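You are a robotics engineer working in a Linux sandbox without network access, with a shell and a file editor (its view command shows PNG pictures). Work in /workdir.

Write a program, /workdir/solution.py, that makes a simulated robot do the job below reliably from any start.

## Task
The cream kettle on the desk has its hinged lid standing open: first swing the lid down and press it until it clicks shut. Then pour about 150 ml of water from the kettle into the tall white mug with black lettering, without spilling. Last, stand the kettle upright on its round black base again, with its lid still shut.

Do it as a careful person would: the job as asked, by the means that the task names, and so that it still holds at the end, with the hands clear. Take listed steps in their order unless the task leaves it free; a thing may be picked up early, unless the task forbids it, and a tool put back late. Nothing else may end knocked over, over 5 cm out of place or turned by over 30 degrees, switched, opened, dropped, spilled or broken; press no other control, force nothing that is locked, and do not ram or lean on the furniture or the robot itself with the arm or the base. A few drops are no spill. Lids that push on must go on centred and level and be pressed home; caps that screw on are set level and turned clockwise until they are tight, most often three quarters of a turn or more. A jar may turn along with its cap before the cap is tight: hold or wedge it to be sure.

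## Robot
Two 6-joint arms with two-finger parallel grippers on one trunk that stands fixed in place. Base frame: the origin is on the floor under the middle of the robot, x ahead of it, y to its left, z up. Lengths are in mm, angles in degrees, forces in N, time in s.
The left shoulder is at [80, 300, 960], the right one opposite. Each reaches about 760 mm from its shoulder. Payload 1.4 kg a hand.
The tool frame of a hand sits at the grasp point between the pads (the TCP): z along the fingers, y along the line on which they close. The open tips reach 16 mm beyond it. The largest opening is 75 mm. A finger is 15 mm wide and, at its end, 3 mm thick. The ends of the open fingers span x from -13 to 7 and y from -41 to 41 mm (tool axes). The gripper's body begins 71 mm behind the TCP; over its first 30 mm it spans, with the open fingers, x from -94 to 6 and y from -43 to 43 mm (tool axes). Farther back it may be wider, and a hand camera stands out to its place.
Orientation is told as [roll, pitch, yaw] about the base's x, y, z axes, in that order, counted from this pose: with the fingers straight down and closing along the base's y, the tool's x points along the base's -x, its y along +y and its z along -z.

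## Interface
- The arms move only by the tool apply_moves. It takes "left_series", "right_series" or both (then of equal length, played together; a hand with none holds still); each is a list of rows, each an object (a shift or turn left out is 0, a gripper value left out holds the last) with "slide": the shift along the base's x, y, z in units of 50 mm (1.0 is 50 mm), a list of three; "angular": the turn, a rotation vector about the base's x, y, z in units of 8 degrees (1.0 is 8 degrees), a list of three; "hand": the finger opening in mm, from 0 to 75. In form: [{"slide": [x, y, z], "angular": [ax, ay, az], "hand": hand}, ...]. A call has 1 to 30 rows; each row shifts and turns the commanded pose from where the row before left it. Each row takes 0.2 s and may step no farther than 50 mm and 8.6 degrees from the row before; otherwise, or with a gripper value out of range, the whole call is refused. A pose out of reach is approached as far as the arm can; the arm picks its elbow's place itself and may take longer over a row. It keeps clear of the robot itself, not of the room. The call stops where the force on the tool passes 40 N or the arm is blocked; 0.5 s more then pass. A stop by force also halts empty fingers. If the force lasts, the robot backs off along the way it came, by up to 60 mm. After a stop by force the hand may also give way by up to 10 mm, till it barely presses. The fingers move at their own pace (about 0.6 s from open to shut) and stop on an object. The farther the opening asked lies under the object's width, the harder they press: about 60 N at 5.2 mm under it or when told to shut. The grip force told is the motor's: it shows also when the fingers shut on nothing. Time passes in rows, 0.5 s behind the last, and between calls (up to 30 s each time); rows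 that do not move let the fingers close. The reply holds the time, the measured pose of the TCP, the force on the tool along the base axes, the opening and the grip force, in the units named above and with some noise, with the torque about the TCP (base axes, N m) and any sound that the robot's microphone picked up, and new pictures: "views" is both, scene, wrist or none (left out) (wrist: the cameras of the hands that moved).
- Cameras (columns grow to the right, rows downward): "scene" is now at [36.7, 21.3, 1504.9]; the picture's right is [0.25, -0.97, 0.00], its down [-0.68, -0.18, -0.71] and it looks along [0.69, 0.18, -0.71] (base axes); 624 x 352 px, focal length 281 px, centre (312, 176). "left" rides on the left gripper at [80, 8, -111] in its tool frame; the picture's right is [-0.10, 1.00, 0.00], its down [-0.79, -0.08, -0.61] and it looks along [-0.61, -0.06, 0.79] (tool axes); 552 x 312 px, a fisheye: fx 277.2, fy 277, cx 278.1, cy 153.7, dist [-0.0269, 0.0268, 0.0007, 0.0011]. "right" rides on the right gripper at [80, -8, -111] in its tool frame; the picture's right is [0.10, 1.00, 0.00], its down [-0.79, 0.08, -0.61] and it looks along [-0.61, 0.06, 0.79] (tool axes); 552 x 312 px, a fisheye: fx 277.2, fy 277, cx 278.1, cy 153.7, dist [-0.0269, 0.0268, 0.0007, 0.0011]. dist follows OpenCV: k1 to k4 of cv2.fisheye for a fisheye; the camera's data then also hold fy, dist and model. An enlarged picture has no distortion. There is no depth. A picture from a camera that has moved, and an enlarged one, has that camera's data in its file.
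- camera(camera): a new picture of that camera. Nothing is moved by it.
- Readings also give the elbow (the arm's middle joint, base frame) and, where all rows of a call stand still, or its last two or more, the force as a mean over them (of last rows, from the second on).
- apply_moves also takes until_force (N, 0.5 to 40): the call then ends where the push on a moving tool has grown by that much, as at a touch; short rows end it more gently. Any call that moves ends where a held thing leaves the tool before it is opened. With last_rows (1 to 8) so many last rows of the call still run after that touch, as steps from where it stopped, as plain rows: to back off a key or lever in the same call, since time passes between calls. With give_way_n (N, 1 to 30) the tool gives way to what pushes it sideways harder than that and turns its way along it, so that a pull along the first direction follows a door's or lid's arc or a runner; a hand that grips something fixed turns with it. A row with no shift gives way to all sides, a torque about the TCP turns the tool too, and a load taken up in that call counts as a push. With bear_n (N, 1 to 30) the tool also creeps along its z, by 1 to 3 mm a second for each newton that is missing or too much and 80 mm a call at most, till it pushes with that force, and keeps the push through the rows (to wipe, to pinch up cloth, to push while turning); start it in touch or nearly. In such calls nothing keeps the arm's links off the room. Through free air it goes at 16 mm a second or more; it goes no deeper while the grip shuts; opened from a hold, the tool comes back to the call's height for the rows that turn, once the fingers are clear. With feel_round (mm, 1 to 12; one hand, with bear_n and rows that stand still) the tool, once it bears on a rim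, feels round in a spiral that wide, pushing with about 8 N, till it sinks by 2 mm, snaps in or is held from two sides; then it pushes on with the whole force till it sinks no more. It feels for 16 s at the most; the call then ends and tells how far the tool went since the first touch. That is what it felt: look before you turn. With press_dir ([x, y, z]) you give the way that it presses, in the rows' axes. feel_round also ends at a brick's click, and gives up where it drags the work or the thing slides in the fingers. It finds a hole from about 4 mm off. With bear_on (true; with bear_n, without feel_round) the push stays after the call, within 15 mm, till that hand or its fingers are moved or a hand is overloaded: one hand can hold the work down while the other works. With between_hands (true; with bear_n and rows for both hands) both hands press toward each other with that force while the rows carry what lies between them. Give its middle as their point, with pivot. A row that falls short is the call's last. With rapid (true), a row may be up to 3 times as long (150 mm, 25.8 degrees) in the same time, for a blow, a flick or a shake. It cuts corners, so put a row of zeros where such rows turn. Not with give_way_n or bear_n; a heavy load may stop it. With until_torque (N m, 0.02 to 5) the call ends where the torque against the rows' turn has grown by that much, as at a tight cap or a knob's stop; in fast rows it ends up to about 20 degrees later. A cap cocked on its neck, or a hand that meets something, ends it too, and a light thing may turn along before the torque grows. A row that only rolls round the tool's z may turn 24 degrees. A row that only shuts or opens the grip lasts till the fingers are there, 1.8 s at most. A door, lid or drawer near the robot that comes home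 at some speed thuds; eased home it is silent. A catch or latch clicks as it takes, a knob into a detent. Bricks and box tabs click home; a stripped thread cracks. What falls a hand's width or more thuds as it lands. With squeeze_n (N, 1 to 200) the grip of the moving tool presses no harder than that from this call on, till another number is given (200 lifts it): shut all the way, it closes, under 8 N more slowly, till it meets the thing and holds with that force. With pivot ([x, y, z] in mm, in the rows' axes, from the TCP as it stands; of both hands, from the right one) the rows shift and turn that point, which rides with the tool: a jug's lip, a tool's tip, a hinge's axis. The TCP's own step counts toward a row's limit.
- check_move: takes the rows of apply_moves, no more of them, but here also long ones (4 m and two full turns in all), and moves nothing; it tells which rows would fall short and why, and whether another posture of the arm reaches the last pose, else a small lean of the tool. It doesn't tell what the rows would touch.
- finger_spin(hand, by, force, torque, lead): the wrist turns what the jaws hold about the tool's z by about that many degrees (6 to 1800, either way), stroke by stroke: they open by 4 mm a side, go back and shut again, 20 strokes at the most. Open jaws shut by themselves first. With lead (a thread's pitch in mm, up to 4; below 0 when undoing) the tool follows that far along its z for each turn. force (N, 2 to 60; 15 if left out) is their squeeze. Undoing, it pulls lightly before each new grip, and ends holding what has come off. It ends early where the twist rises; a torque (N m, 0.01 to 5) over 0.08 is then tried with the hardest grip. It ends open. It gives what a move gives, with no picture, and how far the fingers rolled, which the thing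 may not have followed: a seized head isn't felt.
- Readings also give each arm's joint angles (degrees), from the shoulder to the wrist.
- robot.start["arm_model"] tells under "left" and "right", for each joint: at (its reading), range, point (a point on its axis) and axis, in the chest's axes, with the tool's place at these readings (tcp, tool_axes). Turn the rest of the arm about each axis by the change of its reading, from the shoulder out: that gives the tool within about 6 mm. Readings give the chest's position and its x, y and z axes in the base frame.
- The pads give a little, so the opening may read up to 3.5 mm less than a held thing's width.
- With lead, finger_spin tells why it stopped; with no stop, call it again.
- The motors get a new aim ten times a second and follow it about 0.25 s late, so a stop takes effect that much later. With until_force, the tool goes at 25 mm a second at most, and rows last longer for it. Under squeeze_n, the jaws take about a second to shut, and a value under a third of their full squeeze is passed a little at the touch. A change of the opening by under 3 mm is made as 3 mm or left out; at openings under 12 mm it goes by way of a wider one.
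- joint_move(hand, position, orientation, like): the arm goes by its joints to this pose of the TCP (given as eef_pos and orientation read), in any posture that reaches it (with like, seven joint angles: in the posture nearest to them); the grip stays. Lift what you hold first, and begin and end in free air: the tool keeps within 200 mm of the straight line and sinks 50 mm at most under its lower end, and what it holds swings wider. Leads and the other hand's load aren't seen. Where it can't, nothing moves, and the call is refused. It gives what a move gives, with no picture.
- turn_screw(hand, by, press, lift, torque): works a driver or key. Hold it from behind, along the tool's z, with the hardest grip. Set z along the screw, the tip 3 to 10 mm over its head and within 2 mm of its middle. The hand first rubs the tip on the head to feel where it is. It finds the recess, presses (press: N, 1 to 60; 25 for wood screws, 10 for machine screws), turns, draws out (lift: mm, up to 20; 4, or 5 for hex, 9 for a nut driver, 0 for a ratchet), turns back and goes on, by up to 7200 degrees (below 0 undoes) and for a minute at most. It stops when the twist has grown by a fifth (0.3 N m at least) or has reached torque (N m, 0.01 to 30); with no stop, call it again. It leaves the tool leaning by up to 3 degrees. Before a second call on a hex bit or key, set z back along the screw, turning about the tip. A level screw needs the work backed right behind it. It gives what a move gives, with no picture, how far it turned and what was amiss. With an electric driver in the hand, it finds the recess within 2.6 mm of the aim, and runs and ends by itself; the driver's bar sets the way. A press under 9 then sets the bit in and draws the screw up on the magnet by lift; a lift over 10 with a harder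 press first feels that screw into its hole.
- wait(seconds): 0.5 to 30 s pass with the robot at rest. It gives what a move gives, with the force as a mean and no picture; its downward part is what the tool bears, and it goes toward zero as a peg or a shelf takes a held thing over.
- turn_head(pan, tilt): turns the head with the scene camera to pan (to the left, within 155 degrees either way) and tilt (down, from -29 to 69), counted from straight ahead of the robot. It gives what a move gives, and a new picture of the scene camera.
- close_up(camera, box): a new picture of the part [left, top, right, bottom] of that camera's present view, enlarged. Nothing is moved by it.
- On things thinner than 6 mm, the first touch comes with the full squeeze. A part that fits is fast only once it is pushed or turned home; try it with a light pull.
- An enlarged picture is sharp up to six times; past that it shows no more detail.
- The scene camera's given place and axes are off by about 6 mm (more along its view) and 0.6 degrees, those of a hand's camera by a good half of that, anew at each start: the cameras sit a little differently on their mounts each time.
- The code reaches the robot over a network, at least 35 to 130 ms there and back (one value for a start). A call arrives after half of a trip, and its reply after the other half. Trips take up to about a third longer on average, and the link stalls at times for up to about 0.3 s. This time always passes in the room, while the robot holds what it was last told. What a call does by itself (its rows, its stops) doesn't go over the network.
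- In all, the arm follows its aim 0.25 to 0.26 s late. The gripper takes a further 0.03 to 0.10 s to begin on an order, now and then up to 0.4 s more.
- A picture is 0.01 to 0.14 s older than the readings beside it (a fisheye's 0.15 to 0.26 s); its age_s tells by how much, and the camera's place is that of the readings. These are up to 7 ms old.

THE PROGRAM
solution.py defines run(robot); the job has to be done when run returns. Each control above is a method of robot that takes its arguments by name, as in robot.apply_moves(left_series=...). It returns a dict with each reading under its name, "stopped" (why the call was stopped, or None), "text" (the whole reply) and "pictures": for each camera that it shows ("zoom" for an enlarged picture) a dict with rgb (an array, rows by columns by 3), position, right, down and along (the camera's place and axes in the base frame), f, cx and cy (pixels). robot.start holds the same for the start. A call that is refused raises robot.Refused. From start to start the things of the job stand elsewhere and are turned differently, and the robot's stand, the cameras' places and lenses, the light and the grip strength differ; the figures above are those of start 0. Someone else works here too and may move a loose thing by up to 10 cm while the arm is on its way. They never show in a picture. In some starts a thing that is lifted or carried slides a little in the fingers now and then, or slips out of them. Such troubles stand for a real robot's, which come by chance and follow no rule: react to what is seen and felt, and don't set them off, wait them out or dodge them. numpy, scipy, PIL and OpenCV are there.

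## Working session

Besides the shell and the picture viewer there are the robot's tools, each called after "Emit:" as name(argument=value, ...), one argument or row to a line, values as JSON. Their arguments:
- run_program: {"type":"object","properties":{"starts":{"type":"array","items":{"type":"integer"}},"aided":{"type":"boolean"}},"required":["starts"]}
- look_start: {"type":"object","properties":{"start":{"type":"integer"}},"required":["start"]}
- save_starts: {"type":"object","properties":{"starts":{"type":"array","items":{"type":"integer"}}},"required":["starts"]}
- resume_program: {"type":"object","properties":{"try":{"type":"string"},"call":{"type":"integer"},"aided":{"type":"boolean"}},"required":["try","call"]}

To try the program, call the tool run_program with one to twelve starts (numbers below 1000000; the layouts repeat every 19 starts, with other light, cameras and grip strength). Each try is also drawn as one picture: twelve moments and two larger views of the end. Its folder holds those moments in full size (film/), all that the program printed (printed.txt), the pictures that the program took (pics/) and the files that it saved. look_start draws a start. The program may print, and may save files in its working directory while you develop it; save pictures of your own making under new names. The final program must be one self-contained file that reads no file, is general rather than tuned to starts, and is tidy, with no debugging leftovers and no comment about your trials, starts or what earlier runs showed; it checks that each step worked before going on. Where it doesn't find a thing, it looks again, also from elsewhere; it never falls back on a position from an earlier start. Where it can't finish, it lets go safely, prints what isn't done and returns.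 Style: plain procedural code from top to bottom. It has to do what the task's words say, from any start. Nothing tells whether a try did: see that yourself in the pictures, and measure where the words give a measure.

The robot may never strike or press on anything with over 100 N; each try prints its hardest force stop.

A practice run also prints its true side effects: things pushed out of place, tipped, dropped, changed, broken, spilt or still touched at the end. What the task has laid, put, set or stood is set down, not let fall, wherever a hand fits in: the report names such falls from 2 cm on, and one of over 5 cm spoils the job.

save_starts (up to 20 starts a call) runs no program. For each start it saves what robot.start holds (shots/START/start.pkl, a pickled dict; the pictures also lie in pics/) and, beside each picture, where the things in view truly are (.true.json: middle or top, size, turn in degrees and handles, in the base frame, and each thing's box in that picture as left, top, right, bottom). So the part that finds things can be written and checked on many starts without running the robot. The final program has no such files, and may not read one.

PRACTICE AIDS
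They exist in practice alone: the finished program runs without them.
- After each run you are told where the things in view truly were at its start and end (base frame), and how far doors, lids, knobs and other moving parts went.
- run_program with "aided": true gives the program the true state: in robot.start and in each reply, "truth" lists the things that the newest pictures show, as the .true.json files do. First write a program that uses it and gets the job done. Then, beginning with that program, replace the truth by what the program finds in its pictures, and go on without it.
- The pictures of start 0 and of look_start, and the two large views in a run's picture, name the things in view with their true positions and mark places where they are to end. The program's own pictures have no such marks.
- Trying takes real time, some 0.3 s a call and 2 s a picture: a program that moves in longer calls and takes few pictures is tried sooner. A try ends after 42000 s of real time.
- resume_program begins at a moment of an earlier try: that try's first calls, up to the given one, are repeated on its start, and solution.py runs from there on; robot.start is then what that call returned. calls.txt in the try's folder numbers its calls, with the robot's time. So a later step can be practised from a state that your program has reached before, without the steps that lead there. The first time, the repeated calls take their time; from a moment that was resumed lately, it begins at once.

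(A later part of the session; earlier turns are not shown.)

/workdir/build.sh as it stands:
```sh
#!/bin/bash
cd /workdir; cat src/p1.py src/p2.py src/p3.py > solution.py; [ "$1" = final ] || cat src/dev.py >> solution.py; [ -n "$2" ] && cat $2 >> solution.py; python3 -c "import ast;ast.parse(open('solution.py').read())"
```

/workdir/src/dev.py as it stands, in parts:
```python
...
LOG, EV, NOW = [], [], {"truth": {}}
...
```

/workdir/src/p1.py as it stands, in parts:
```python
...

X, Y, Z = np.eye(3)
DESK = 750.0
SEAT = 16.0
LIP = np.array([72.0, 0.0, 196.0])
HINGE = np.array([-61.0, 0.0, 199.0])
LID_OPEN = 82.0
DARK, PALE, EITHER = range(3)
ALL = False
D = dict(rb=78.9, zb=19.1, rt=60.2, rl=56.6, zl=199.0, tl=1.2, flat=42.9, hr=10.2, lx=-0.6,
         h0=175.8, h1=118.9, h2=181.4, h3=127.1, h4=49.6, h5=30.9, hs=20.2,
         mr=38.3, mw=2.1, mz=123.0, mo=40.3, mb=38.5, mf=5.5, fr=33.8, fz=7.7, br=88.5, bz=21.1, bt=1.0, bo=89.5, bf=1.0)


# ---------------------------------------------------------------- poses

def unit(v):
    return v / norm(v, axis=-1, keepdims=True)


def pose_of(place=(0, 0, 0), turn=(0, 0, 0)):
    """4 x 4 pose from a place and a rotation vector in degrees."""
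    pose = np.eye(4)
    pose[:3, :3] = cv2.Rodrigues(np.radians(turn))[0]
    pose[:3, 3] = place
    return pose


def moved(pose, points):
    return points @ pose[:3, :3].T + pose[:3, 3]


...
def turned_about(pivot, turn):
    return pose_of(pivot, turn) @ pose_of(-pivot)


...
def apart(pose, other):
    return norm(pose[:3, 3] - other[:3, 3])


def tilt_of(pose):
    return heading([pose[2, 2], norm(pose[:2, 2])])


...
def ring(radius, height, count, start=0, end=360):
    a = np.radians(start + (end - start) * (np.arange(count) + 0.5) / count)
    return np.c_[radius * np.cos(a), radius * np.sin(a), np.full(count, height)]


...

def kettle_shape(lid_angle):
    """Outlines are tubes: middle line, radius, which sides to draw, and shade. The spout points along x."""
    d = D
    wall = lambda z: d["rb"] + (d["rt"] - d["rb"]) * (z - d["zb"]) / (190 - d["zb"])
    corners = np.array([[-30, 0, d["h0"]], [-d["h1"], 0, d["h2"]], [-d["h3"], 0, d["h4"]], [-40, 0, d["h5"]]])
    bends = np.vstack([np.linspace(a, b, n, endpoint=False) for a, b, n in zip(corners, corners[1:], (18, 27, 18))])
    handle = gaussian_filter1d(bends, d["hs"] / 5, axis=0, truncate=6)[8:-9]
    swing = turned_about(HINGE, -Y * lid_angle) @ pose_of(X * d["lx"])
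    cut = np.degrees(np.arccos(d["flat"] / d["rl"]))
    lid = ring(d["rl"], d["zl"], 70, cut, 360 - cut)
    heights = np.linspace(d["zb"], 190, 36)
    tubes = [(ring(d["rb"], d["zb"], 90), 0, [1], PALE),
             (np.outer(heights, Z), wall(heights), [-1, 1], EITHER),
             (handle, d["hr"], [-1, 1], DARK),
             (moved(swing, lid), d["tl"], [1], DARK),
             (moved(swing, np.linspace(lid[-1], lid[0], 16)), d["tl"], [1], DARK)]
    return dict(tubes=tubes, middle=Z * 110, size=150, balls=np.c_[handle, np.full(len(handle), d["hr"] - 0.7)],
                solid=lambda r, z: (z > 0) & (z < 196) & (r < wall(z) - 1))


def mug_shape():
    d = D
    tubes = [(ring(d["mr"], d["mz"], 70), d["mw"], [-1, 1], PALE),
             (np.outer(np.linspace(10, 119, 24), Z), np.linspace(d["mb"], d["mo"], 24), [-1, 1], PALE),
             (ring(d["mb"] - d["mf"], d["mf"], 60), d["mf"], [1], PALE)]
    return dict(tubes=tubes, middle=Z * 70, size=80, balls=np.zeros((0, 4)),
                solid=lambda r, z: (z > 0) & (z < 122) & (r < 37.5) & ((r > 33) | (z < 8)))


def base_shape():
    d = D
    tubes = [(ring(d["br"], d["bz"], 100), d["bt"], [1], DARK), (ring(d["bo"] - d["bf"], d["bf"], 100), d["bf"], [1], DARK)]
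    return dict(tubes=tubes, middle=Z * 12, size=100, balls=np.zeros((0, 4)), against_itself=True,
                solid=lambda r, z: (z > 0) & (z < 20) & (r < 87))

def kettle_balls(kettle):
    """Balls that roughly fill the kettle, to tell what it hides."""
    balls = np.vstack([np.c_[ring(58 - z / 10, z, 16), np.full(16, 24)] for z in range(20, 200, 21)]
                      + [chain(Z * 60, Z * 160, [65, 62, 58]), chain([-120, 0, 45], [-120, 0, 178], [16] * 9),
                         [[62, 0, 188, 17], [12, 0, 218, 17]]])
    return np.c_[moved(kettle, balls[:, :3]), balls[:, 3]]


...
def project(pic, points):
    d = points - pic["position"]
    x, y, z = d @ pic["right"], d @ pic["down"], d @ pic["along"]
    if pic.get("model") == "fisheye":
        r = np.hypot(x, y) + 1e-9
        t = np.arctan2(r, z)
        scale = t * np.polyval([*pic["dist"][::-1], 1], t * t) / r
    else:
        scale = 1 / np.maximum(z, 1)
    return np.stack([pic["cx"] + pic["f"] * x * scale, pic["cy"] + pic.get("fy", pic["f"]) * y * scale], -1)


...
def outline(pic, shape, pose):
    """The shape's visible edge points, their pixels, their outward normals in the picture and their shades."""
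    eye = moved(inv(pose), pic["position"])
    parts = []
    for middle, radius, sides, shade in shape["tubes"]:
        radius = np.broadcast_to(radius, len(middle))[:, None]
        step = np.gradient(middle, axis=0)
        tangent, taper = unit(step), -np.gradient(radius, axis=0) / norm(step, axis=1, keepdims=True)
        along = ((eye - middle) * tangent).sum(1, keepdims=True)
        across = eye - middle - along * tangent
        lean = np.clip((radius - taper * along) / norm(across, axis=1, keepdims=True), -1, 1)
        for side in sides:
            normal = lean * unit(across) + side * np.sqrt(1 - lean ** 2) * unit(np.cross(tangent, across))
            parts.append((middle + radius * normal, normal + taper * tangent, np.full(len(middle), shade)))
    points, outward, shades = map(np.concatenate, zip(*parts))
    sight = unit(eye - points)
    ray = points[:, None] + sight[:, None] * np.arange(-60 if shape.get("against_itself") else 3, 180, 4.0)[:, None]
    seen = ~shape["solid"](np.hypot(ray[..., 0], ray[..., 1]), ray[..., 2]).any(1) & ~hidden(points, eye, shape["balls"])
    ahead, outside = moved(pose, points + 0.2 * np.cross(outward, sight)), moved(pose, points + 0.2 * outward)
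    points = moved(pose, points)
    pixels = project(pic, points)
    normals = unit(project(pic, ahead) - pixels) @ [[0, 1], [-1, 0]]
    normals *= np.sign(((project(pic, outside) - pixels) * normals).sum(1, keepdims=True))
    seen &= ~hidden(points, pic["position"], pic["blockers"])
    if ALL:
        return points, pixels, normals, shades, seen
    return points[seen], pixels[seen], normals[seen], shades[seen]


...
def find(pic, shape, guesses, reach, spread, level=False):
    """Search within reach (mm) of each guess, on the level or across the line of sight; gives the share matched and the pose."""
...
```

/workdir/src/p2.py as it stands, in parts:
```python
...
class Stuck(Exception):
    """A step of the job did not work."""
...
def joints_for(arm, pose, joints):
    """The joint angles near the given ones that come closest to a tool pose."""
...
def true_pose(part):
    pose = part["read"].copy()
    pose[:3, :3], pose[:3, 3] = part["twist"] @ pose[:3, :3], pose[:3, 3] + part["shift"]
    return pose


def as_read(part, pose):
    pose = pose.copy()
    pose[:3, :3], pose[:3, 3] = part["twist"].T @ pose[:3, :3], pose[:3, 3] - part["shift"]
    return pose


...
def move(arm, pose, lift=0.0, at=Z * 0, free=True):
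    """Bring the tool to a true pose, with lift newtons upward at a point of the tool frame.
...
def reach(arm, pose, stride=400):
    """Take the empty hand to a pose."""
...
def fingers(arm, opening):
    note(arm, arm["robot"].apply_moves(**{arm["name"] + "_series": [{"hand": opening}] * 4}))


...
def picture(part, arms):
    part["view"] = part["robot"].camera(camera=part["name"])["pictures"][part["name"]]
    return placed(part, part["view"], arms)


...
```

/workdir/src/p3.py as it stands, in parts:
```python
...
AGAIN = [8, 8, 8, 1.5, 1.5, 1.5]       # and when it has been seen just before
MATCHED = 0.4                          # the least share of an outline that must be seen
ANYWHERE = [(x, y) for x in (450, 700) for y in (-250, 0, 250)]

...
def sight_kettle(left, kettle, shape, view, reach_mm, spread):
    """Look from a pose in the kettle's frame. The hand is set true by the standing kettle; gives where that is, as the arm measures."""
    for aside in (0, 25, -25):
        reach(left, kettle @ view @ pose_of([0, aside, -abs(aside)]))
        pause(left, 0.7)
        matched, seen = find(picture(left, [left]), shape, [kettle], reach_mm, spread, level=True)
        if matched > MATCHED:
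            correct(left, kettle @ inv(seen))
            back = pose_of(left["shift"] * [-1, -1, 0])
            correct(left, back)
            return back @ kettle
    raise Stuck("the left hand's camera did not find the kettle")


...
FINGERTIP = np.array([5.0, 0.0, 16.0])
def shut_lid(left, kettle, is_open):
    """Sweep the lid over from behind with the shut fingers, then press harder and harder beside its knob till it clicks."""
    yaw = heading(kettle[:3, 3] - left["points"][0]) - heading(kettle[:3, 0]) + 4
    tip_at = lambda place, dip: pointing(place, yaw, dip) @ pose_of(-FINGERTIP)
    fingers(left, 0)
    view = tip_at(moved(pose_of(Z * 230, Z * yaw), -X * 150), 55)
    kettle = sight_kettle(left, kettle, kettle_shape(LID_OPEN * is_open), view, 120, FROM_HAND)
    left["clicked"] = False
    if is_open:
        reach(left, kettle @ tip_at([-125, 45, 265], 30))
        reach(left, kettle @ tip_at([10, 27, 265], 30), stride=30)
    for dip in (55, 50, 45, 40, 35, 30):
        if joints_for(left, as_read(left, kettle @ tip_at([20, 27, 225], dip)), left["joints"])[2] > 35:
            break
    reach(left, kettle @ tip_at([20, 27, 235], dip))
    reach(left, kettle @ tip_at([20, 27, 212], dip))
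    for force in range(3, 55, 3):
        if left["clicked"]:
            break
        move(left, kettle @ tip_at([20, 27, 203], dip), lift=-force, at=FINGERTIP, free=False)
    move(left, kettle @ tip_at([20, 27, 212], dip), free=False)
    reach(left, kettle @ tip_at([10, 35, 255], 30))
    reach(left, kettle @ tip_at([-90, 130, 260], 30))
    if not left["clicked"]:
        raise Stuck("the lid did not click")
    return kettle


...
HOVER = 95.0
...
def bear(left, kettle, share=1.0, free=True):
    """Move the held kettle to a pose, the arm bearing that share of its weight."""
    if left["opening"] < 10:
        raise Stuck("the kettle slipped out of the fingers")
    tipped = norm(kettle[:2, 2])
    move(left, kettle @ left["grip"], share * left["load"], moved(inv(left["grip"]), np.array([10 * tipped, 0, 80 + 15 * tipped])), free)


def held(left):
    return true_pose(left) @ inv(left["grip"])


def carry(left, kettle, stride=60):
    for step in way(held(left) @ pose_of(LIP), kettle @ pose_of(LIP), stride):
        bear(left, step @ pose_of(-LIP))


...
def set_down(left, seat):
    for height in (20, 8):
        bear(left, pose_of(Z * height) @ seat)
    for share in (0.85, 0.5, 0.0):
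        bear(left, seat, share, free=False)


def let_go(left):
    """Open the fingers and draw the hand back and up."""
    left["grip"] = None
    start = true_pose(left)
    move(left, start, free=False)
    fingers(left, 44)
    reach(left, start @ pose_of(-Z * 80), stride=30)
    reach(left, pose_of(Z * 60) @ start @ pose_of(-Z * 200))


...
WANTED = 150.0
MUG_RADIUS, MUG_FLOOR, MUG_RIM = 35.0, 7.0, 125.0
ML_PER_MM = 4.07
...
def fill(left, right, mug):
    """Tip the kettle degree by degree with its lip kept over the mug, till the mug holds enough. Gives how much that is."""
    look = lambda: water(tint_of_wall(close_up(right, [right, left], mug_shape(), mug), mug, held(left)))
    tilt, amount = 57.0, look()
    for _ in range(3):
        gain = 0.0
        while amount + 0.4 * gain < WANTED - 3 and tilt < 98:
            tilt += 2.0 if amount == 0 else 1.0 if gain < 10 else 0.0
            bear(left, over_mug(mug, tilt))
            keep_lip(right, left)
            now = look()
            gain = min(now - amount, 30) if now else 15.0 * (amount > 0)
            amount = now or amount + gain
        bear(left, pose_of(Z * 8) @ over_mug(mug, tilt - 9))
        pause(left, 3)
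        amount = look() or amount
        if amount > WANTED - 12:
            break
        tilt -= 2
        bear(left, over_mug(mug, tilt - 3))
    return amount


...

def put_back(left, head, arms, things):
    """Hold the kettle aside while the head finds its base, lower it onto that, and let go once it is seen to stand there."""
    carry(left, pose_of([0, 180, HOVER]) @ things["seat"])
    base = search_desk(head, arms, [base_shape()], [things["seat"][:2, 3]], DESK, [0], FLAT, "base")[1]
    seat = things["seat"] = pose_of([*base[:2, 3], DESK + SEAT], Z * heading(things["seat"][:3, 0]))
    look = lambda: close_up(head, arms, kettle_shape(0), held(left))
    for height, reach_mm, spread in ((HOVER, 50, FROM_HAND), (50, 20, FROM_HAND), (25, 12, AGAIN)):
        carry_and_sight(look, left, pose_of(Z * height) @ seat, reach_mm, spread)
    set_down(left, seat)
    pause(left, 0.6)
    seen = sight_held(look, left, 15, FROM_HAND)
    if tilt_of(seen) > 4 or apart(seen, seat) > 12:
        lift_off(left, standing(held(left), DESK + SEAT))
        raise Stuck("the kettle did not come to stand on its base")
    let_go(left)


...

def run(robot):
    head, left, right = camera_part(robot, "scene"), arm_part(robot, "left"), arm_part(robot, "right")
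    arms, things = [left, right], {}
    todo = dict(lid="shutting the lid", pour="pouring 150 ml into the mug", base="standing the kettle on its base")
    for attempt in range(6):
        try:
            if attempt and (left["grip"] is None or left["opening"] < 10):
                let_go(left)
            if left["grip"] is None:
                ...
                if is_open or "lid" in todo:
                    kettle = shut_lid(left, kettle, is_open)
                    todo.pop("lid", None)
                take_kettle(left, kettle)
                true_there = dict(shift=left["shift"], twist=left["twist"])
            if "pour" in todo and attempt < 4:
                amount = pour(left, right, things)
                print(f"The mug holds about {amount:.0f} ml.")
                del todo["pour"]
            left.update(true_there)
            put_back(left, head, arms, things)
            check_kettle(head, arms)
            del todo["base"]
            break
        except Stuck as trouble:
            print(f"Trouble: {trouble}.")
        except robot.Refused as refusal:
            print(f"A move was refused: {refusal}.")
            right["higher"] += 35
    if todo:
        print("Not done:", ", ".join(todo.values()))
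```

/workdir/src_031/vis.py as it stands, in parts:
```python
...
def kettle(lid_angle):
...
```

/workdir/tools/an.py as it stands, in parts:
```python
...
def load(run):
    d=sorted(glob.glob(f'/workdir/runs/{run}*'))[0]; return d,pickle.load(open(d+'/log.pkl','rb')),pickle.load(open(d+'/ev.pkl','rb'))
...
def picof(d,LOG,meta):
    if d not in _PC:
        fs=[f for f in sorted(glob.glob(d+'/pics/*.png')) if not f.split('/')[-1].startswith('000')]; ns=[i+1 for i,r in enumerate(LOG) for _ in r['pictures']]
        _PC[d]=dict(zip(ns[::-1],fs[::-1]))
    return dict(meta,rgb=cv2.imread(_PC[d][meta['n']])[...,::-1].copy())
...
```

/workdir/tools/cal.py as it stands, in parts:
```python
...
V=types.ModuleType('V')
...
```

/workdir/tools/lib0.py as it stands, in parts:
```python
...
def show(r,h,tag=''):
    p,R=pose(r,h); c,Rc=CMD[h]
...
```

```bash
cd /workdir && ./build.sh && cd tools && sed -n 1,25p cal.py | cut -c1-200 && cat > t18.py <<'E'
from an import *
import time
rng=np.random.default_rng(int(sys.argv[1])); cases=[]
for run in sorted(glob.glob('/workdir/runs/02[7-9]*')+glob.glob('/workdir/runs/03[0-2]*')):
    try: d,LOG,EV=load(run.split('/')[-1])
    except Exception: continue
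    for e in EV:
        if e['f']=='find' and e['kind']=='kettle' and e['reach']==120 and e['out'][0]>0.5 and e['pic'].get('model')=='fisheye':
            try: cases.append((run[-12:],e,picof(d,LOG,e['pic'])))
            except Exception: pass
print(len(cases))
res={}
for name,e,pic in cases[int(sys.argv[1])::2]:
    T=e['out'][1]; shape=V.kettle_shape(e['lid']); tcp=pic['position']+pic['along']*110
    for k in range(4):
        rot=V.unit(rng.normal(size=3))*rng.uniform(4,9); sh=np.r_[V.unit(rng.normal(size=2))*(rng.uniform(0,25) if k<3 else 90),rng.normal()*6]
        g=V.pose_of(sh)@V.turned_about(tcp,rot)@T
        for var,f in dict(cur=lambda:V.find(pic,shape,[g],120,[15,15,15,4,4,4],True),
                          h3=lambda:V.find(pic,shape,[V.pose_of(V.Z*h)@g for h in(-20,0,20)],120,[15,15,15,4,4,4],True),
                          h5=lambda:V.find(pic,shape,[V.pose_of(V.Z*h)@g for h in range(-30,31,15)],120,[15,15,15,4,4,4],True),
                          h5b=lambda:(lambda p:V.find(pic,shape,[p],15,[15,15,15,4,4,4]))(V.find(pic,shape,[V.pose_of(V.Z*h)@g for h in range(-30,31,15)],120,[15,15,15,4,4,4],True)[1]),
                          curb=lambda:(lambda p:V.find(pic,shape,[p],30,[15,15,15,4,4,4]))(V.find(pic,shape,[g],120,[15,15,15,4,4,4],True)[1]),
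                          ).items():
            t=time.process_time(); sc,p=f(); err=max(norm(V.moved(p,q)-V.moved(T,q)) for q in (np.array([-126,0,116.]),np.array([20,27,203.])))
            res.setdefault((var,e['lid'],k==3),[]).append((sc,err,time.process_time()-t))
for k,v in sorted(res.items()):
    v=np.array(v); ok=v[:,0]>0.4
    print(k,len(v),f'rejected {np.sum(~ok)} accepted-wrong(>10) {np.sum(ok&(v[:,1]>10))} (>20) {np.sum(ok&(v[:,1]>20))} med err {np.median(v[ok,1]):.1f} t {v[:,2].mean():.2f}', 'wrong scores',np.sort(v[ok&(v[:,1]>10),0]*100).round(), 'min right',v[ok&(v[:,1]<=10),0].min().round(2))
E
(python3 t18.py 0 > /tmp/a0 & python3 t18.py 1 > /tmp/a1; wait); cat /tmp/a0 /tmp/a1 | cut -c1-200
```

```text
import sys; sys.path.insert(0,'/workdir/tools'); sys.path.insert(0,'/workdir/src')
from data import loadpic,runpics,sheet,_L
import numpy as np,cv2,pickle,glob,json,types
np.set_printoptions(precision=1,suppress=True,linewidth=170)
V=types.ModuleType('V')
for f in sorted(glob.glob('/workdir/src/p[0-9].py')): exec(compile(open(f).read(),f,'exec'),V.__dict__)
NB=np.zeros((0,4))
def T4(p): T=np.eye(4); T[:3,3],T[:3,:3]=p; return T
def ktrue(r): return T4(_L['kpose'](r))
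def mtrue(r):
    m=_L['truth'](r,'tall mug'); a=np.radians(m['yaw']); return V.pose_of(np.r_[np.array(m['centre'][:2])-19.5*np.array([np.cos(a),np.sin(a)]),750])
def mk(kind): return V.kettle_shape(kind) if not isinstance(kind,str) else getattr(V,kind+'_shape')()
def calibrate(items,free,windows=(8,6,5,4,3,3,2,2),sig=4.):
    """items: [pic,kind,pose,spread,anchor]"""
    G=[V.slopes(it[0],1.0) for it in items]; D0=dict(V.D)
    for w in windows:
        H=np.eye(len(free))/sig**2; b=-np.array([V.D[k]-D0[k] for k in free])/sig**2
        for it,g in zip(items,G):
            pic,kind,pose,spread,anchor=it[:5]; spread=np.array(spread,float)
            sc,pose=V.refine(pic,g,mk(kind),pose,spread,(w+2,w,w)); it[2]=pose; it[5:]=[sc]
            V.ALL=True; P,px,nr,S,seen=V.outline(pic,mk(kind),pose)
            seen&=((px>3)&(px<np.array(pic['rgb'].shape[1::-1])-4)).all(1); J=[]
            for k in free:
                V.D[k]+=.05; p2=V.outline(pic,mk(kind),pose)[1]; V.D[k]-=.05; J.append(((p2-px)*nr).sum(1)*20)
            V.ALL=False; mid=mk(kind)['middle']; c=V.moved(pose,mid)
26
('cur', 82.0, False) 39 rejected 0 accepted-wrong(>10) 6 (>20) 6 med err 0.5 t 0.07 wrong scores [41. 42. 46. 65. 65. 65.] min right 0.59
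('cur', 82.0, True) 13 rejected 0 accepted-wrong(>10) 3 (>20) 3 med err 1.3 t 0.09 wrong scores [41. 44. 65.] min right 0.58
('curb', 82.0, False) 39 rejected 0 accepted-wrong(>10) 3 (>20) 3 med err 0.3 t 0.12 wrong scores [65. 65. 65.] min right 0.59
('curb', 82.0, True) 13 rejected 0 accepted-wrong(>10) 1 (>20) 1 med err 0.2 t 0.13 wrong scores [65.] min right 0.59
('h3', 82.0, False) 39 rejected 0 accepted-wrong(>10) 3 (>20) 3 med err 0.5 t 0.16 wrong scores [65. 65. 65.] min right 0.59
('h3', 82.0, True) 13 rejected 0 accepted-wrong(>10) 1 (>20) 1 med err 0.8 t 0.19 wrong scores [65.] min right 0.58
('h5', 82.0, False) 39 rejected 0 accepted-wrong(>10) 3 (>20) 3 med err 0.5 t 0.20 wrong scores [65. 65. 65.] min right 0.59
('h5', 82.0, True) 13 rejected 0 accepted-wrong(>10) 1 (>20) 1 med err 0.7 t 0.26 wrong scores [65.] min right 0.58
('h5b', 82.0, False) 39 rejected 0 accepted-wrong(>10) 3 (>20) 3 med err 0.3 t 0.25 wrong scores [65. 65. 65.] min right 0.59
('h5b', 82.0, True) 13 rejected 0 accepted-wrong(>10) 1 (>20) 1 med err 0.3 t 0.30 wrong scores [65.] min right 0.59
26
('cur', 0, False) 39 rejected 19 accepted-wrong(>10) 2 (>20) 2 med err 0.9 t 0.07 wrong scores [42. 43.] min right 0.58
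('cur', 0, True) 13 rejected 7 accepted-wrong(>10) 0 (>20) 0 med err 0.6 t 0.07 wrong scores [] min right 0.59
('curb', 0, False) 39 rejected 17 accepted-wrong(>10) 2 (>20) 2 med err 0.4 t 0.12 wrong scores [42. 45.] min right 0.58
('curb', 0, True) 13 rejected 5 accepted-wrong(>10) 1 (>20) 1 med err 0.4 t 0.12 wrong scores [40.] min right 0.59
('h3', 0, False) 39 rejected 3 accepted-wrong(>10) 2 (>20) 2 med err 0.9 t 0.16 wrong scores [42. 43.] min right 0.58
('h3', 0, True) 13 rejected 2 accepted-wrong(>10) 0 (>20) 0 med err 0.6 t 0.15 wrong scores [] min right 0.59
('h5', 0, False) 39 rejected 0 accepted-wrong(>10) 0 (>20) 0 med err 1.0 t 0.21 wrong scores [] min right 0.58
('h5', 0, True) 13 rejected 2 accepted-wrong(>10) 0 (>20) 0 med err 0.7 t 0.20 wrong scores [] min right 0.59
('h5b', 0, False) 39 rejected 0 accepted-wrong(>10) 0 (>20) 0 med err 0.3 t 0.26 wrong scores [] min right 0.58
('h5b', 0, True) 13 rejected 1 accepted-wrong(>10) 1 (>20) 1 med err 0.4 t 0.25 wrong scores [40.] min right 0.59
```

```bash
cd /workdir/tools && cat > t19.py <<'E'
from an import *
for run in sorted(glob.glob('/workdir/runs/02[7-9]*')+glob.glob('/workdir/runs/03[0-2]*')):
    try: d,LOG,EV=load(run.split('/')[-1])
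    except Exception: continue
    o=[]
    for e in EV:
        if e['f']=='find' and e['kind']=='kettle' and e['pic'].get('model')=='fisheye' and e['reach'] in(120,25):
            pic=picof(d,LOG,e['pic']); g=e['guesses'][0]
            sc,p=V.find(pic,V.kettle_shape(e['lid']),[V.pose_of(V.Z*h)@g for h in range(-30,31,15)],e['reach'],e['spread'],True)
            o.append(f"{e['out'][0]:.2f}>{sc:.2f}"+(f"({V.apart(p,e['out'][1]):.0f})" if V.apart(p,e['out'][1])>3 else ''))
    print(run[-11:],*o)
E
python3 t19.py
```

```text
/028_start1 0.64>0.64 0.60>0.60 0.61>0.61
028_start12 0.61>0.61 0.59>0.59 0.59>0.59
028_start18 0.61>0.61 0.58>0.58 0.58>0.58(6)
/028_start5 0.60>0.60 0.60>0.60 0.61>0.61
031_start20 0.65>0.65 0.59>0.59 0.61>0.61
031_start31 0.62>0.61 0.63>0.63 0.66>0.66
031_start35 0.63>0.63 0.61>0.61 0.65>0.65
031_start37 0.62>0.62 0.59>0.59 0.61>0.61(9)
/032_start2 0.65>0.65 0.61>0.61 0.62>0.62
/032_start3 0.64>0.65 0.60>0.60 0.64>0.64
/032_start4 0.63>0.63 0.59>0.59 0.63>0.63
/032_start6 0.58>0.65(9) 0.36>0.60(37) 0.34>0.63(53) 0.34>0.51(40) 0.65>0.65 0.61>0.61
/032_start7 0.59>0.59 0.60>0.60 0.61>0.61
```

View /workdir/start0/pics/000_scene.png

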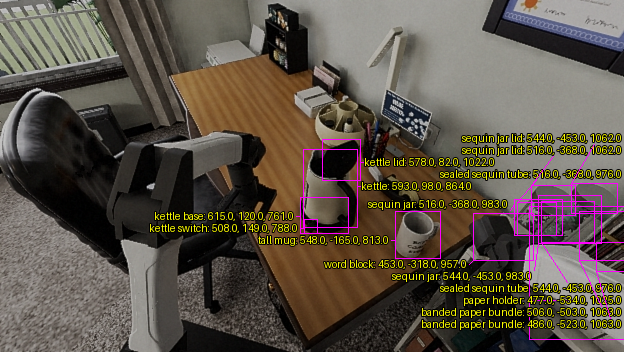

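```bash
cd /workdir/tools && cat dry.py | cut -c1-260; python3 - <<'E'
from an import *
for run in sorted(glob.glob('/workdir/runs/03[1-2]*')):
    d,LOG,EV=load(run.split('/')[-1]); J=np.array([np.r_[e['joints'],V.tilt_of(e['want']@inv(e['grip']))] for e in EV if e['f']=='move' and e['grip'] is not None])
    print(run[-11:],'j3 min by tilt',[J[(J[:,6]>=a)&(J[:,6]<b),3].min().round() for a,b in((0,5),(5,30),(30,50),(50,100))])
E
```

```text
from cal import *
from kin import layouts
from numpy.linalg import norm,inv
class R:
    def __getattr__(s,n): return lambda **k:None
TR=[]; ST={}
def setq(arm,q):
    q0=arm['joints']; o=ST['R'] if arm['name']=='left' else ST['L']
    for s in np.linspace(0,1,2+int(abs(q-q0).max()/6))[1:]:
        arm['joints']=q0+(q-q0)*s; arm['read']=V.forward(arm,arm['joints'])[0]
        B=V.arm_balls(arm); A=V.arm_balls(o); L=ST['L']
        if L['grip'] is not None:
            kb=V.kettle_balls(V.held(L)); d=gap(kb,ST['mugb']); rec('kettle-mug',d); rec('kettle-desk',(kb[:,2]-kb[:,3]).min()-750 if ST['ph']=='pour' else 99); rec('kettle-right',gap(kb,V.arm_balls(ST['R']))); rec('kettle-shelf',gap(kb,ST['shelf']))
        else: rec(arm['name']+'-kettle',gap(B[16:],V.kettle_balls(ST['K'])))
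        rec('arms',gap(A,B)); rec(arm['name']+'-mug',gap(B,ST['mugb'])); rec('desk',(B[:,2]-B[:,3]).min()-750); rec('trunk',(np.hypot(B[:29,0],B[:29,1])-B[:29,3]).min())
        if arm['name']=='right': rec('right-shelf',gap(B,ST['shelf']))
def gap(A,B): return (norm(A[:,None,:3]-B[:,:3],axis=2)-A[:,3:]-B[:,3]).min()
def rec(k,v):
    if v<ST['min'].get(k,(1e9,))[0]: ST['min'][k]=(int(v),ST['ph'])
def move(arm,pose,lift=0.,at=np.zeros(3),free=True):
    q=V.joints_for(arm,pose,arm['joints']); tool,P,A=V.forward(arm,q); sag=np.degrees(np.cross(A,V.moved(tool,at)-P)[:,2]/1000/V.STIFFNESS)
    qc=q+sag*lift*(1.15 if lift>0 else 1); rec('-ik',-norm(tool[:3,3]-pose[:3,3])-3*norm(V.turn_between(tool,pose)))
    if arm['name']=='left':
        m=np.minimum(qc-arm['limits'][0],arm['limits'][1]-qc)
        for j in (1,2,3,4,5): rec('j%d'%j,m[j])
    if arm['grip'] is not None: a=dict(arm,joints=qc,read=V.forward(arm,qc)[0]); rec('cmd-right',gap(np.vstack([V.arm_balls(a),V.kettle_balls(V.held(a))]),V.arm_balls(ST['R'])))
    setq(arm,q); arm["clicked"]|=lift<-10
V.move=move; V.send=setq; V.pause=lambda *a:None
def fingers(a,o): a['opening']=o if o or a['name']=='right' or ST['ph']=='lid' else 20
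V.fingers=fingers; V.picture=V.close_up=lambda *a:{'blockers':NB}
V.find=lambda pic,shape,g,*a,**k:(1,g[0]); V.sight_mug=lambda r,l,m:m; V.search_desk=lambda h,a,s,p,*x:(0,V.pose_of([*p[0],750])); V.tint_of_wall=lambda *a:0; V.water=lambda *a:(ST.__setitem__('w',max(ST['w'],160*(V.tilt_of(V.held(ST["L"]))>85))),ST['w'])[1]
out={}
for i,(K,M,y) in enumerate(layouts()):
    s=pickle.load(open(f'../shots/{i}/start.pkl','rb')); rb=R(); rb.start=s
    L,Rt=V.arm_part(rb,'left'),V.arm_part(rb,'right'); K=V.pose_of([*K,766],[0,0,45]); M=V.pose_of([*M,750]); d=K[:3,3]-[615,120,766]
    T={}
    for c in('scene','right'):
        for t in json.load(open(f'../shots/0/pics/000_{c}.true.json'))['things']: T[t['name']+str(t['centre'][:1])]=t
    sh=np.vstack([V.moved(V.pose_of(t['centre']+d,V.Z*t['yaw']),np.array(np.meshgrid(*[np.linspace(-x/2,x/2,int(x/30)+2) for x in t['size']])).reshape(3,-1).T) for n,t in T.items() if 'size' in t and t.get('foot_top_z',[0])[0]>=899]); sh=np.c_[sh,0*sh[:,0]]
    ST.update(w=0,L=L,R=Rt,K=K,min={},ph='park',shelf=sh,mugb=np.vstack([np.c_[V.moved(M,V.ring(35,z,16)),np.full(16,5)] for z in (20,60,90,120)]+[[*V.moved(M,V.ring(r,105,1,y,y)[0]),10] for r in (50,70)]))
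    rec('start-shelf',gap(V.arm_balls(Rt),sh)); V.raise_right(Rt); ST['ph']='p3'; V.aim_camera(Rt,M); qr=Rt['joints']; cam=qr
    ST['ph']='obs'; ST['min']['obs-shelf']=(int(gap(V.arm_balls(Rt),sh)),'obs'); ST['ph']='lid'; V.shut_lid(L,K,True); ST['ph']='take'; V.take_kettle(L,K); ST['ph']='pour'; th=dict(mug=M,seat=K); V.pour(L,Rt,th); print(i,round(np.degrees(np.arcsin(-L['grip'][2
    0 and print(i,qr.round().astype(int),cam.round().astype(int)) if i in (0,5,12,16,1) else 0
    for k,v in ST['min'].items(): out.setdefault(k,[]).append((v[0],v[1],i))
for k,v in out.items(): print(k,sorted(v)[:4])
031_start20 j3 min by tilt [np.float64(-71.0), np.float64(-49.0), np.float64(-45.0), np.float64(-30.0)]
031_start31 j3 min by tilt [np.float64(-68.0), np.float64(-46.0), np.float64(-42.0), np.float64(-35.0)]
031_start35 j3 min by tilt [np.float64(-69.0), np.float64(-41.0), np.float64(-30.0), np.float64(-20.0)]
031_start37 j3 min by tilt [np.float64(-69.0), np.float64(-45.0), np.float64(-36.0), np.float64(-43.0)]
/032_start2 j3 min by tilt [np.float64(-82.0), np.float64(-57.0), np.float64(-67.0), np.float64(-68.0)]
/032_start3 j3 min by tilt [np.float64(-70.0), np.float64(-50.0), np.float64(-46.0), np.float64(-39.0)]
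/032_start4 j3 min by tilt [np.float64(-66.0), np.float64(-55.0), np.float64(-47.0), np.float64(-49.0)]
/032_start6 j3 min by tilt [np.float64(-70.0), np.float64(-50.0), np.float64(-43.0), np.float64(-36.0)]
/032_start7 j3 min by tilt [np.float64(-70.0), np.float64(-51.0), np.float64(-42.0), np.float64(-49.0)]
```

```bash
cd /workdir && cp -r src src_032 && python3 - <<'E'
import re
def sub(path,old,new,n=1):
    s=open(path).read(); assert s.count(old)>=1,(path,old); assert n!=1 or s.count(old)==1,(path,old,s.count(old)); open(path,'w').write(s.replace(old,new))
p1,p2,p3='src/p1.py','src/p2.py','src/p3.py'
s=open(p1).read()
a=s.index('X, Y, Z = np.eye(3)'); b=s.index('# ---------------------------------------------------------------- poses')
s=s[:a]+'''X, Y, Z = np.eye(3)
DESK = 750.0                            # height of the desk's top
SEAT = 16.0                             # height of the kettle's foot over the desk, on its base
FOOT_RADIUS = 79.0                      # the kettle's frame lies under the middle of its foot, x toward the spout
LIP = np.array([72.0, 0.0, 196.0])
HINGE = np.array([-61.0, 0.0, 199.0])
LID_OPEN = 82.0
DARK, PALE, EITHER = range(3)           # a thing's shade against what lies behind it


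'''+s[b:]
a=s.index('def kettle_shape'); b=s.index('def kettle_balls')
s=s[:a]+'''def kettle_shape(lid_angle):
    """A shape's outlines are those of tubes: middle line, radius, which sides to draw, and shade."""
    wall = lambda z: 81.0 - 0.1094 * z
    corners = np.array([[-30, 0, 175.8], [-118.9, 0, 181.4], [-127.1, 0, 49.6], [-40, 0, 30.9]])
    bends = np.vstack([np.linspace(a, b, n, endpoint=False) for a, b, n in zip(corners, corners[1:], (18, 27, 18))])
    handle = gaussian_filter1d(bends, 4.04, axis=0, truncate=6)[8:-9]
    lid = moved(turned_about(HINGE, -Y * lid_angle), ring(56.6, 199, 70, 40.7, 319.3) - 0.6 * X)
    heights = np.linspace(19.1, 190, 36)
    tubes = [(ring(wall(heights[0]), heights[0], 90), 0, [1], PALE),
             (np.outer(heights, Z), wall(heights), [-1, 1], EITHER),
             (handle, 10.2, [-1, 1], DARK),
             (lid, 1.2, [1], DARK),
             (np.linspace(lid[-1], lid[0], 16), 1.2, [1], DARK)]
    return dict(tubes=tubes, middle=Z * 110, size=150, balls=np.c_[handle, np.full(len(handle), 9.5)],
                solid=lambda r, z: (z > 0) & (z < 196) & (r < wall(z) - 1))


def mug_shape():
    tubes = [(ring(38.3, 123, 70), 2.1, [-1, 1], PALE),
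             (np.outer(np.linspace(10, 119, 24), Z), np.linspace(38.5, 40.3, 24), [-1, 1], PALE),
             (ring(33, 5.5, 60), 5.5, [1], PALE)]
    return dict(tubes=tubes, middle=Z * 70, size=80, balls=np.zeros((0, 4)),
                solid=lambda r, z: (z > 0) & (z < 122) & (r < 37.5) & ((r > 33) | (z < 8)))


def base_shape():
    """The base is dark all over, so only its edges against the desk show."""
    tubes = [(ring(88.5, height, 100), 1, [1], DARK) for height in (21.1, 1)]
    return dict(tubes=tubes, middle=Z * 12, size=100, balls=np.zeros((0, 4)), against_desk=True,
                solid=lambda r, z: (z > 0) & (z < 20) & (r < 87))


'''+s[b:]
s=s.replace('"against_itself"','"against_desk"').replace('''    if ALL:
        return points, pixels, normals, shades, seen
''','')
open(p1,'w').write(s)

sub(p3,'''        matched, seen = find(picture(left, [left]), shape, [kettle], reach_mm, spread, level=True)
        if matched > MATCHED:''','''        guesses = [pose_of(Z * height) @ kettle for height in np.linspace(-reach_mm / 4, reach_mm / 4, 5)]
        matched, seen = find(picture(left, [left]), shape, guesses, reach_mm, spread, level=True)
        if matched > WELL_MATCHED:''')
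sub(p3,'''MATCHED = 0.4                          # the least share of an outline that must be seen
''','''MATCHED, WELL_MATCHED = 0.4, 0.48      # the least share of an outline that must be seen, and before a hand goes near
''')
sub(p3,'''    left["clicked"] = False
    if is_open:
''','''    if is_open:
        left["clicked"] = False
''')
sub(p3,'''        if left["clicked"]:
            break
''','''        if left["clicked"] or moved(inv(kettle) @ true_pose(left), FINGERTIP)[2] < 165:
            break
''')
sub(p3,'''    """Move the held kettle to a pose, the arm bearing that share of its weight."""
    if left["opening"] < 10:
        raise Stuck("the kettle slipped out of the fingers")
    tipped = norm(kettle[:2, 2])
    move(left, kettle @ left["grip"], share * left["load"], moved(inv(left["grip"]), np.array([10 * tipped, 0, 80 + 15 * tipped])), free)
''','''    """Move the held kettle to a pose, the arm bearing that share of its weight.

    Where the loaded wrist would run out of travel, the kettle leans sideways: about its lip, or upright about its foot's edge."""
    if left["opening"] < 10:
        raise Stuck("the kettle slipped out of the fingers")
    tipped = norm(kettle[:2, 2])
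    for lean in range(0, 24, 2):
        tool = kettle @ turned_about(LIP if tipped > 0.3 else -Y * FOOT_RADIUS, X * lean) @ left["grip"]
        if joints_for(left, as_read(left, tool), left["joints"])[3] > 28 * share - 100:
            break
    centre_of_mass = np.array([10 * tipped, 0, 80 + 15 * tipped])
    move(left, tool, share * left["load"], moved(inv(left["grip"]), centre_of_mass), free)
''')
sub(p3,'''    """Open the fingers and draw the hand back and up."""
    left["grip"] = None
    start = true_pose(left)
    move(left, start, free=False)
    fingers(left, 44)
    reach(left, start @ pose_of(-Z * 80), stride=30)
    reach(left, pose_of(Z * 60) @ start @ pose_of(-Z * 200))
''','''    """Open the fingers and draw the hand back and up."""
    left.update(grip=None, shift=np.zeros(3), twist=np.eye(3))
    start = true_pose(left)
    move(left, start, free=False)
    fingers(left, 44)
    reach(left, pose_of(Z * 10) @ start @ pose_of(-Z * 80, Y * 12), stride=30)
    reach(left, pose_of(Z * 70) @ start @ pose_of(-Z * 180, Y * 25))
''')
sub(p3,'MUG_RADIUS, MUG_FLOOR, MUG_RIM = 35.0, 7.0, 125.0','MUG_RADIUS, MUG_FLOOR, MUG_RIM = 35.0, 7.8, 125.0')
sub(p3,'''            tilt += 2.0 if amount == 0 else 1.0 if gain < 10 else 0.0
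''','''            if gain < 10:
                tilt += 2.0 if amount == 0 else 1.0 if amount < 100 else 0.5
''')
sub(p3,'if amount > WANTED - 12:','if amount > WANTED - 10:')
sub(p3,'''def put_back(left, head, arms, things):''','''def put_back(left, head, arms, things, aside):''')
sub(p3,'pose_of([0, 180, HOVER])','pose_of([0, aside, HOVER])')
sub(p3,'put_back(left, head, arms, things)\n            check','put_back(left, head, arms, things, 180 + 80 * (attempt % 2))\n            check')
sub(p3,'''                del todo["pour"]
''','''                if abs(amount - WANTED) < 30:
                    del todo["pour"]
''')
sub(p3,'''    if todo:
        print("Not done:", ", ".join(todo.values()))''','''    else:
        give_up(left, things)
    if todo:
        print("Not done:", ", ".join(todo.values()))''')
sub(p3,'''def run(robot):''','''def give_up(left, things):
    """Stand the kettle where its base was last seen, and take the hand away."""
    try:
        if left["grip"] is not None and left["opening"] > 10:
            carry(left, pose_of(Z * HOVER) @ things["seat"])
            set_down(left, things["seat"])
        let_go(left)
    except (Stuck, left["robot"].Refused) as trouble:
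        print(f"The left hand could not be taken clear: {trouble}.")


def run(robot):''')
E
python3 - <<'E'
import types,glob,numpy as np
def ld(d):
    V=types.ModuleType('V')
    for f in sorted(glob.glob(d+'/p[0-9].py')): exec(compile(open(f).read(),f,'exec'),V.__dict__)
    return V
A,B=ld('/workdir/src_032'),ld('/workdir/src')
for n,a in(('kettle_shape',[0]),('kettle_shape',[82]),('mug_shape',[]),('base_shape',[])):
    print(n,[round(max(abs(x[0]-y[0]).max(),np.max(abs(np.array(x[1])-y[1]))),2) for x,y in zip(getattr(A,n)(*a)['tubes'],getattr(B,n)(*a)['tubes'])])
E
./build.sh; cd tools; sed -i 's/V.put_back(L,\([^)]*\))/V.put_back(L,\1,180)/' dry.py; grep -o 'V.put_back.*' dry.py | cut -c1-200; python3 dry.py | tail -22 | cut -c1-150
```

```text
kettle_shape [np.float64(0.01), np.float64(0.01), np.float64(0.0), np.float64(0.01), np.float64(0.01)]
kettle_shape [np.float64(0.01), np.float64(0.01), np.float64(0.0), np.float64(0.01), np.float64(0.01)]
mug_shape [np.float64(0.0), np.float64(0.0), np.float64(0.0)]
base_shape [np.float64(0.0), np.float64(0.0)]
V.put_back(L,None,None,th,180)Traceback (most recent call last):
  File "/workdir/tools/dry.py", line 42, in <module>
    ST['ph']='obs'; ST['min']['obs-shelf']=(int(gap(V.arm_balls(Rt),sh)),'obs'); ST['ph']='lid'; V.shut_lid(L,K,True); ST['ph']='take'; V.take_kettle(L,K); ST['ph']='pour'; th=dict(mug=M,seat=K); V.pour(L,Rt,th); print(i,round(np.degrees(np.arcsin(-L['grip'][2,2]))),round(V.heading(th['mug'][:,0])),end='; '); ST['ph']='back'; V.put_back(L,None,None,th,180)
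                                                                                                 ~~~~~~~~~~^^^^^^^^^^
  File "/workdir/src/p3.py", line 138, in shut_lid
    raise Stuck("the lid did not click")
V.Stuck: the lid did not click
```

```bash
cd /workdir/tools; sed -i 's/:(1,g\[0\])/:(1,g[len(g)\/\/2])/' dry.py; python3 dry.py | tail -22 | cut -c1-150
```

```text
0 3 -8; 1 1 -8; 2 1 -8; 3 3 -8; 4 1 -8; 5 3 -8; 6 1 -8; 7 3 -8; 8 3 -8; 9 1 -8; 10 3 -8; 11 1 -8; 12 1 -8; 13 1 -8; 14 1 -8; 15 3 -8; 16 7 -8; 17 3 -8
-ik [(-164, 'park', 16), (0, 'back', 0), (0, 'back', 1), (0, 'back', 2)]
right-kettle [(173, 'park', 16), (246, 'park', 7), (246, 'park', 8), (247, 'park', 3)]
arms [(128, 'pour', 12), (128, 'pour', 13), (131, 'pour', 1), (134, 'pour', 6)]
right-mug [(17, 'park', 16), (143, 'park', 10), (147, 'park', 8), (150, 'park', 18)]
desk [(18, 'take', 1), (18, 'take', 2), (18, 'take', 4), (18, 'take', 6)]
trunk [(156, 'pour', 16), (163, 'pour', 8), (164, 'pour', 9), (166, 'pour', 4)]
right-shelf [(11, 'park', 16), (11, 'park', 18), (41, 'p3', 10), (42, 'p3', 12)]
obs-shelf [(41, 'obs', 10), (42, 'obs', 12), (45, 'obs', 11), (45, 'obs', 13)]
j1 [(54, 'pour', 5), (57, 'pour', 1), (60, 'pour', 12), (60, 'pour', 16)]
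j2 [(22, 'pour', 5), (25, 'pour', 1), (25, 'pour', 8), (26, 'pour', 17)]
j3 [(1, 'back', 6), (1, 'back', 12), (1, 'back', 13), (1, 'back', 14)]
j4 [(14, 'pour', 17), (16, 'pour', 5), (16, 'pour', 16), (16, 'pour', 18)]
j5 [(26, 'pour', 6), (27, 'pour', 5), (27, 'pour', 7), (27, 'pour', 8)]
left-kettle [(10, 'take', 16), (12, 'take', 18), (15, 'take', 0), (15, 'take', 3)]
left-mug [(13, 'take', 17), (17, 'take', 5), (34, 'take', 6), (43, 'take', 8)]
cmd-right [(47, 'pour', 1), (49, 'pour', 12), (50, 'pour', 13), (53, 'pour', 10)]
kettle-mug [(10, 'pour', 4), (10, 'pour', 5), (10, 'pour', 13), (11, 'pour', 8)]
kettle-desk [(60, 'pour', 0), (60, 'pour', 1), (60, 'pour', 2), (60, 'pour', 3)]
kettle-right [(142, 'pour', 12), (142, 'pour', 13), (144, 'pour', 1), (149, 'pour', 5)]
kettle-shelf [(28, 'pour', 12), (31, 'pour', 10), (36, 'pour', 13), (50, 'pour', 3)]
```

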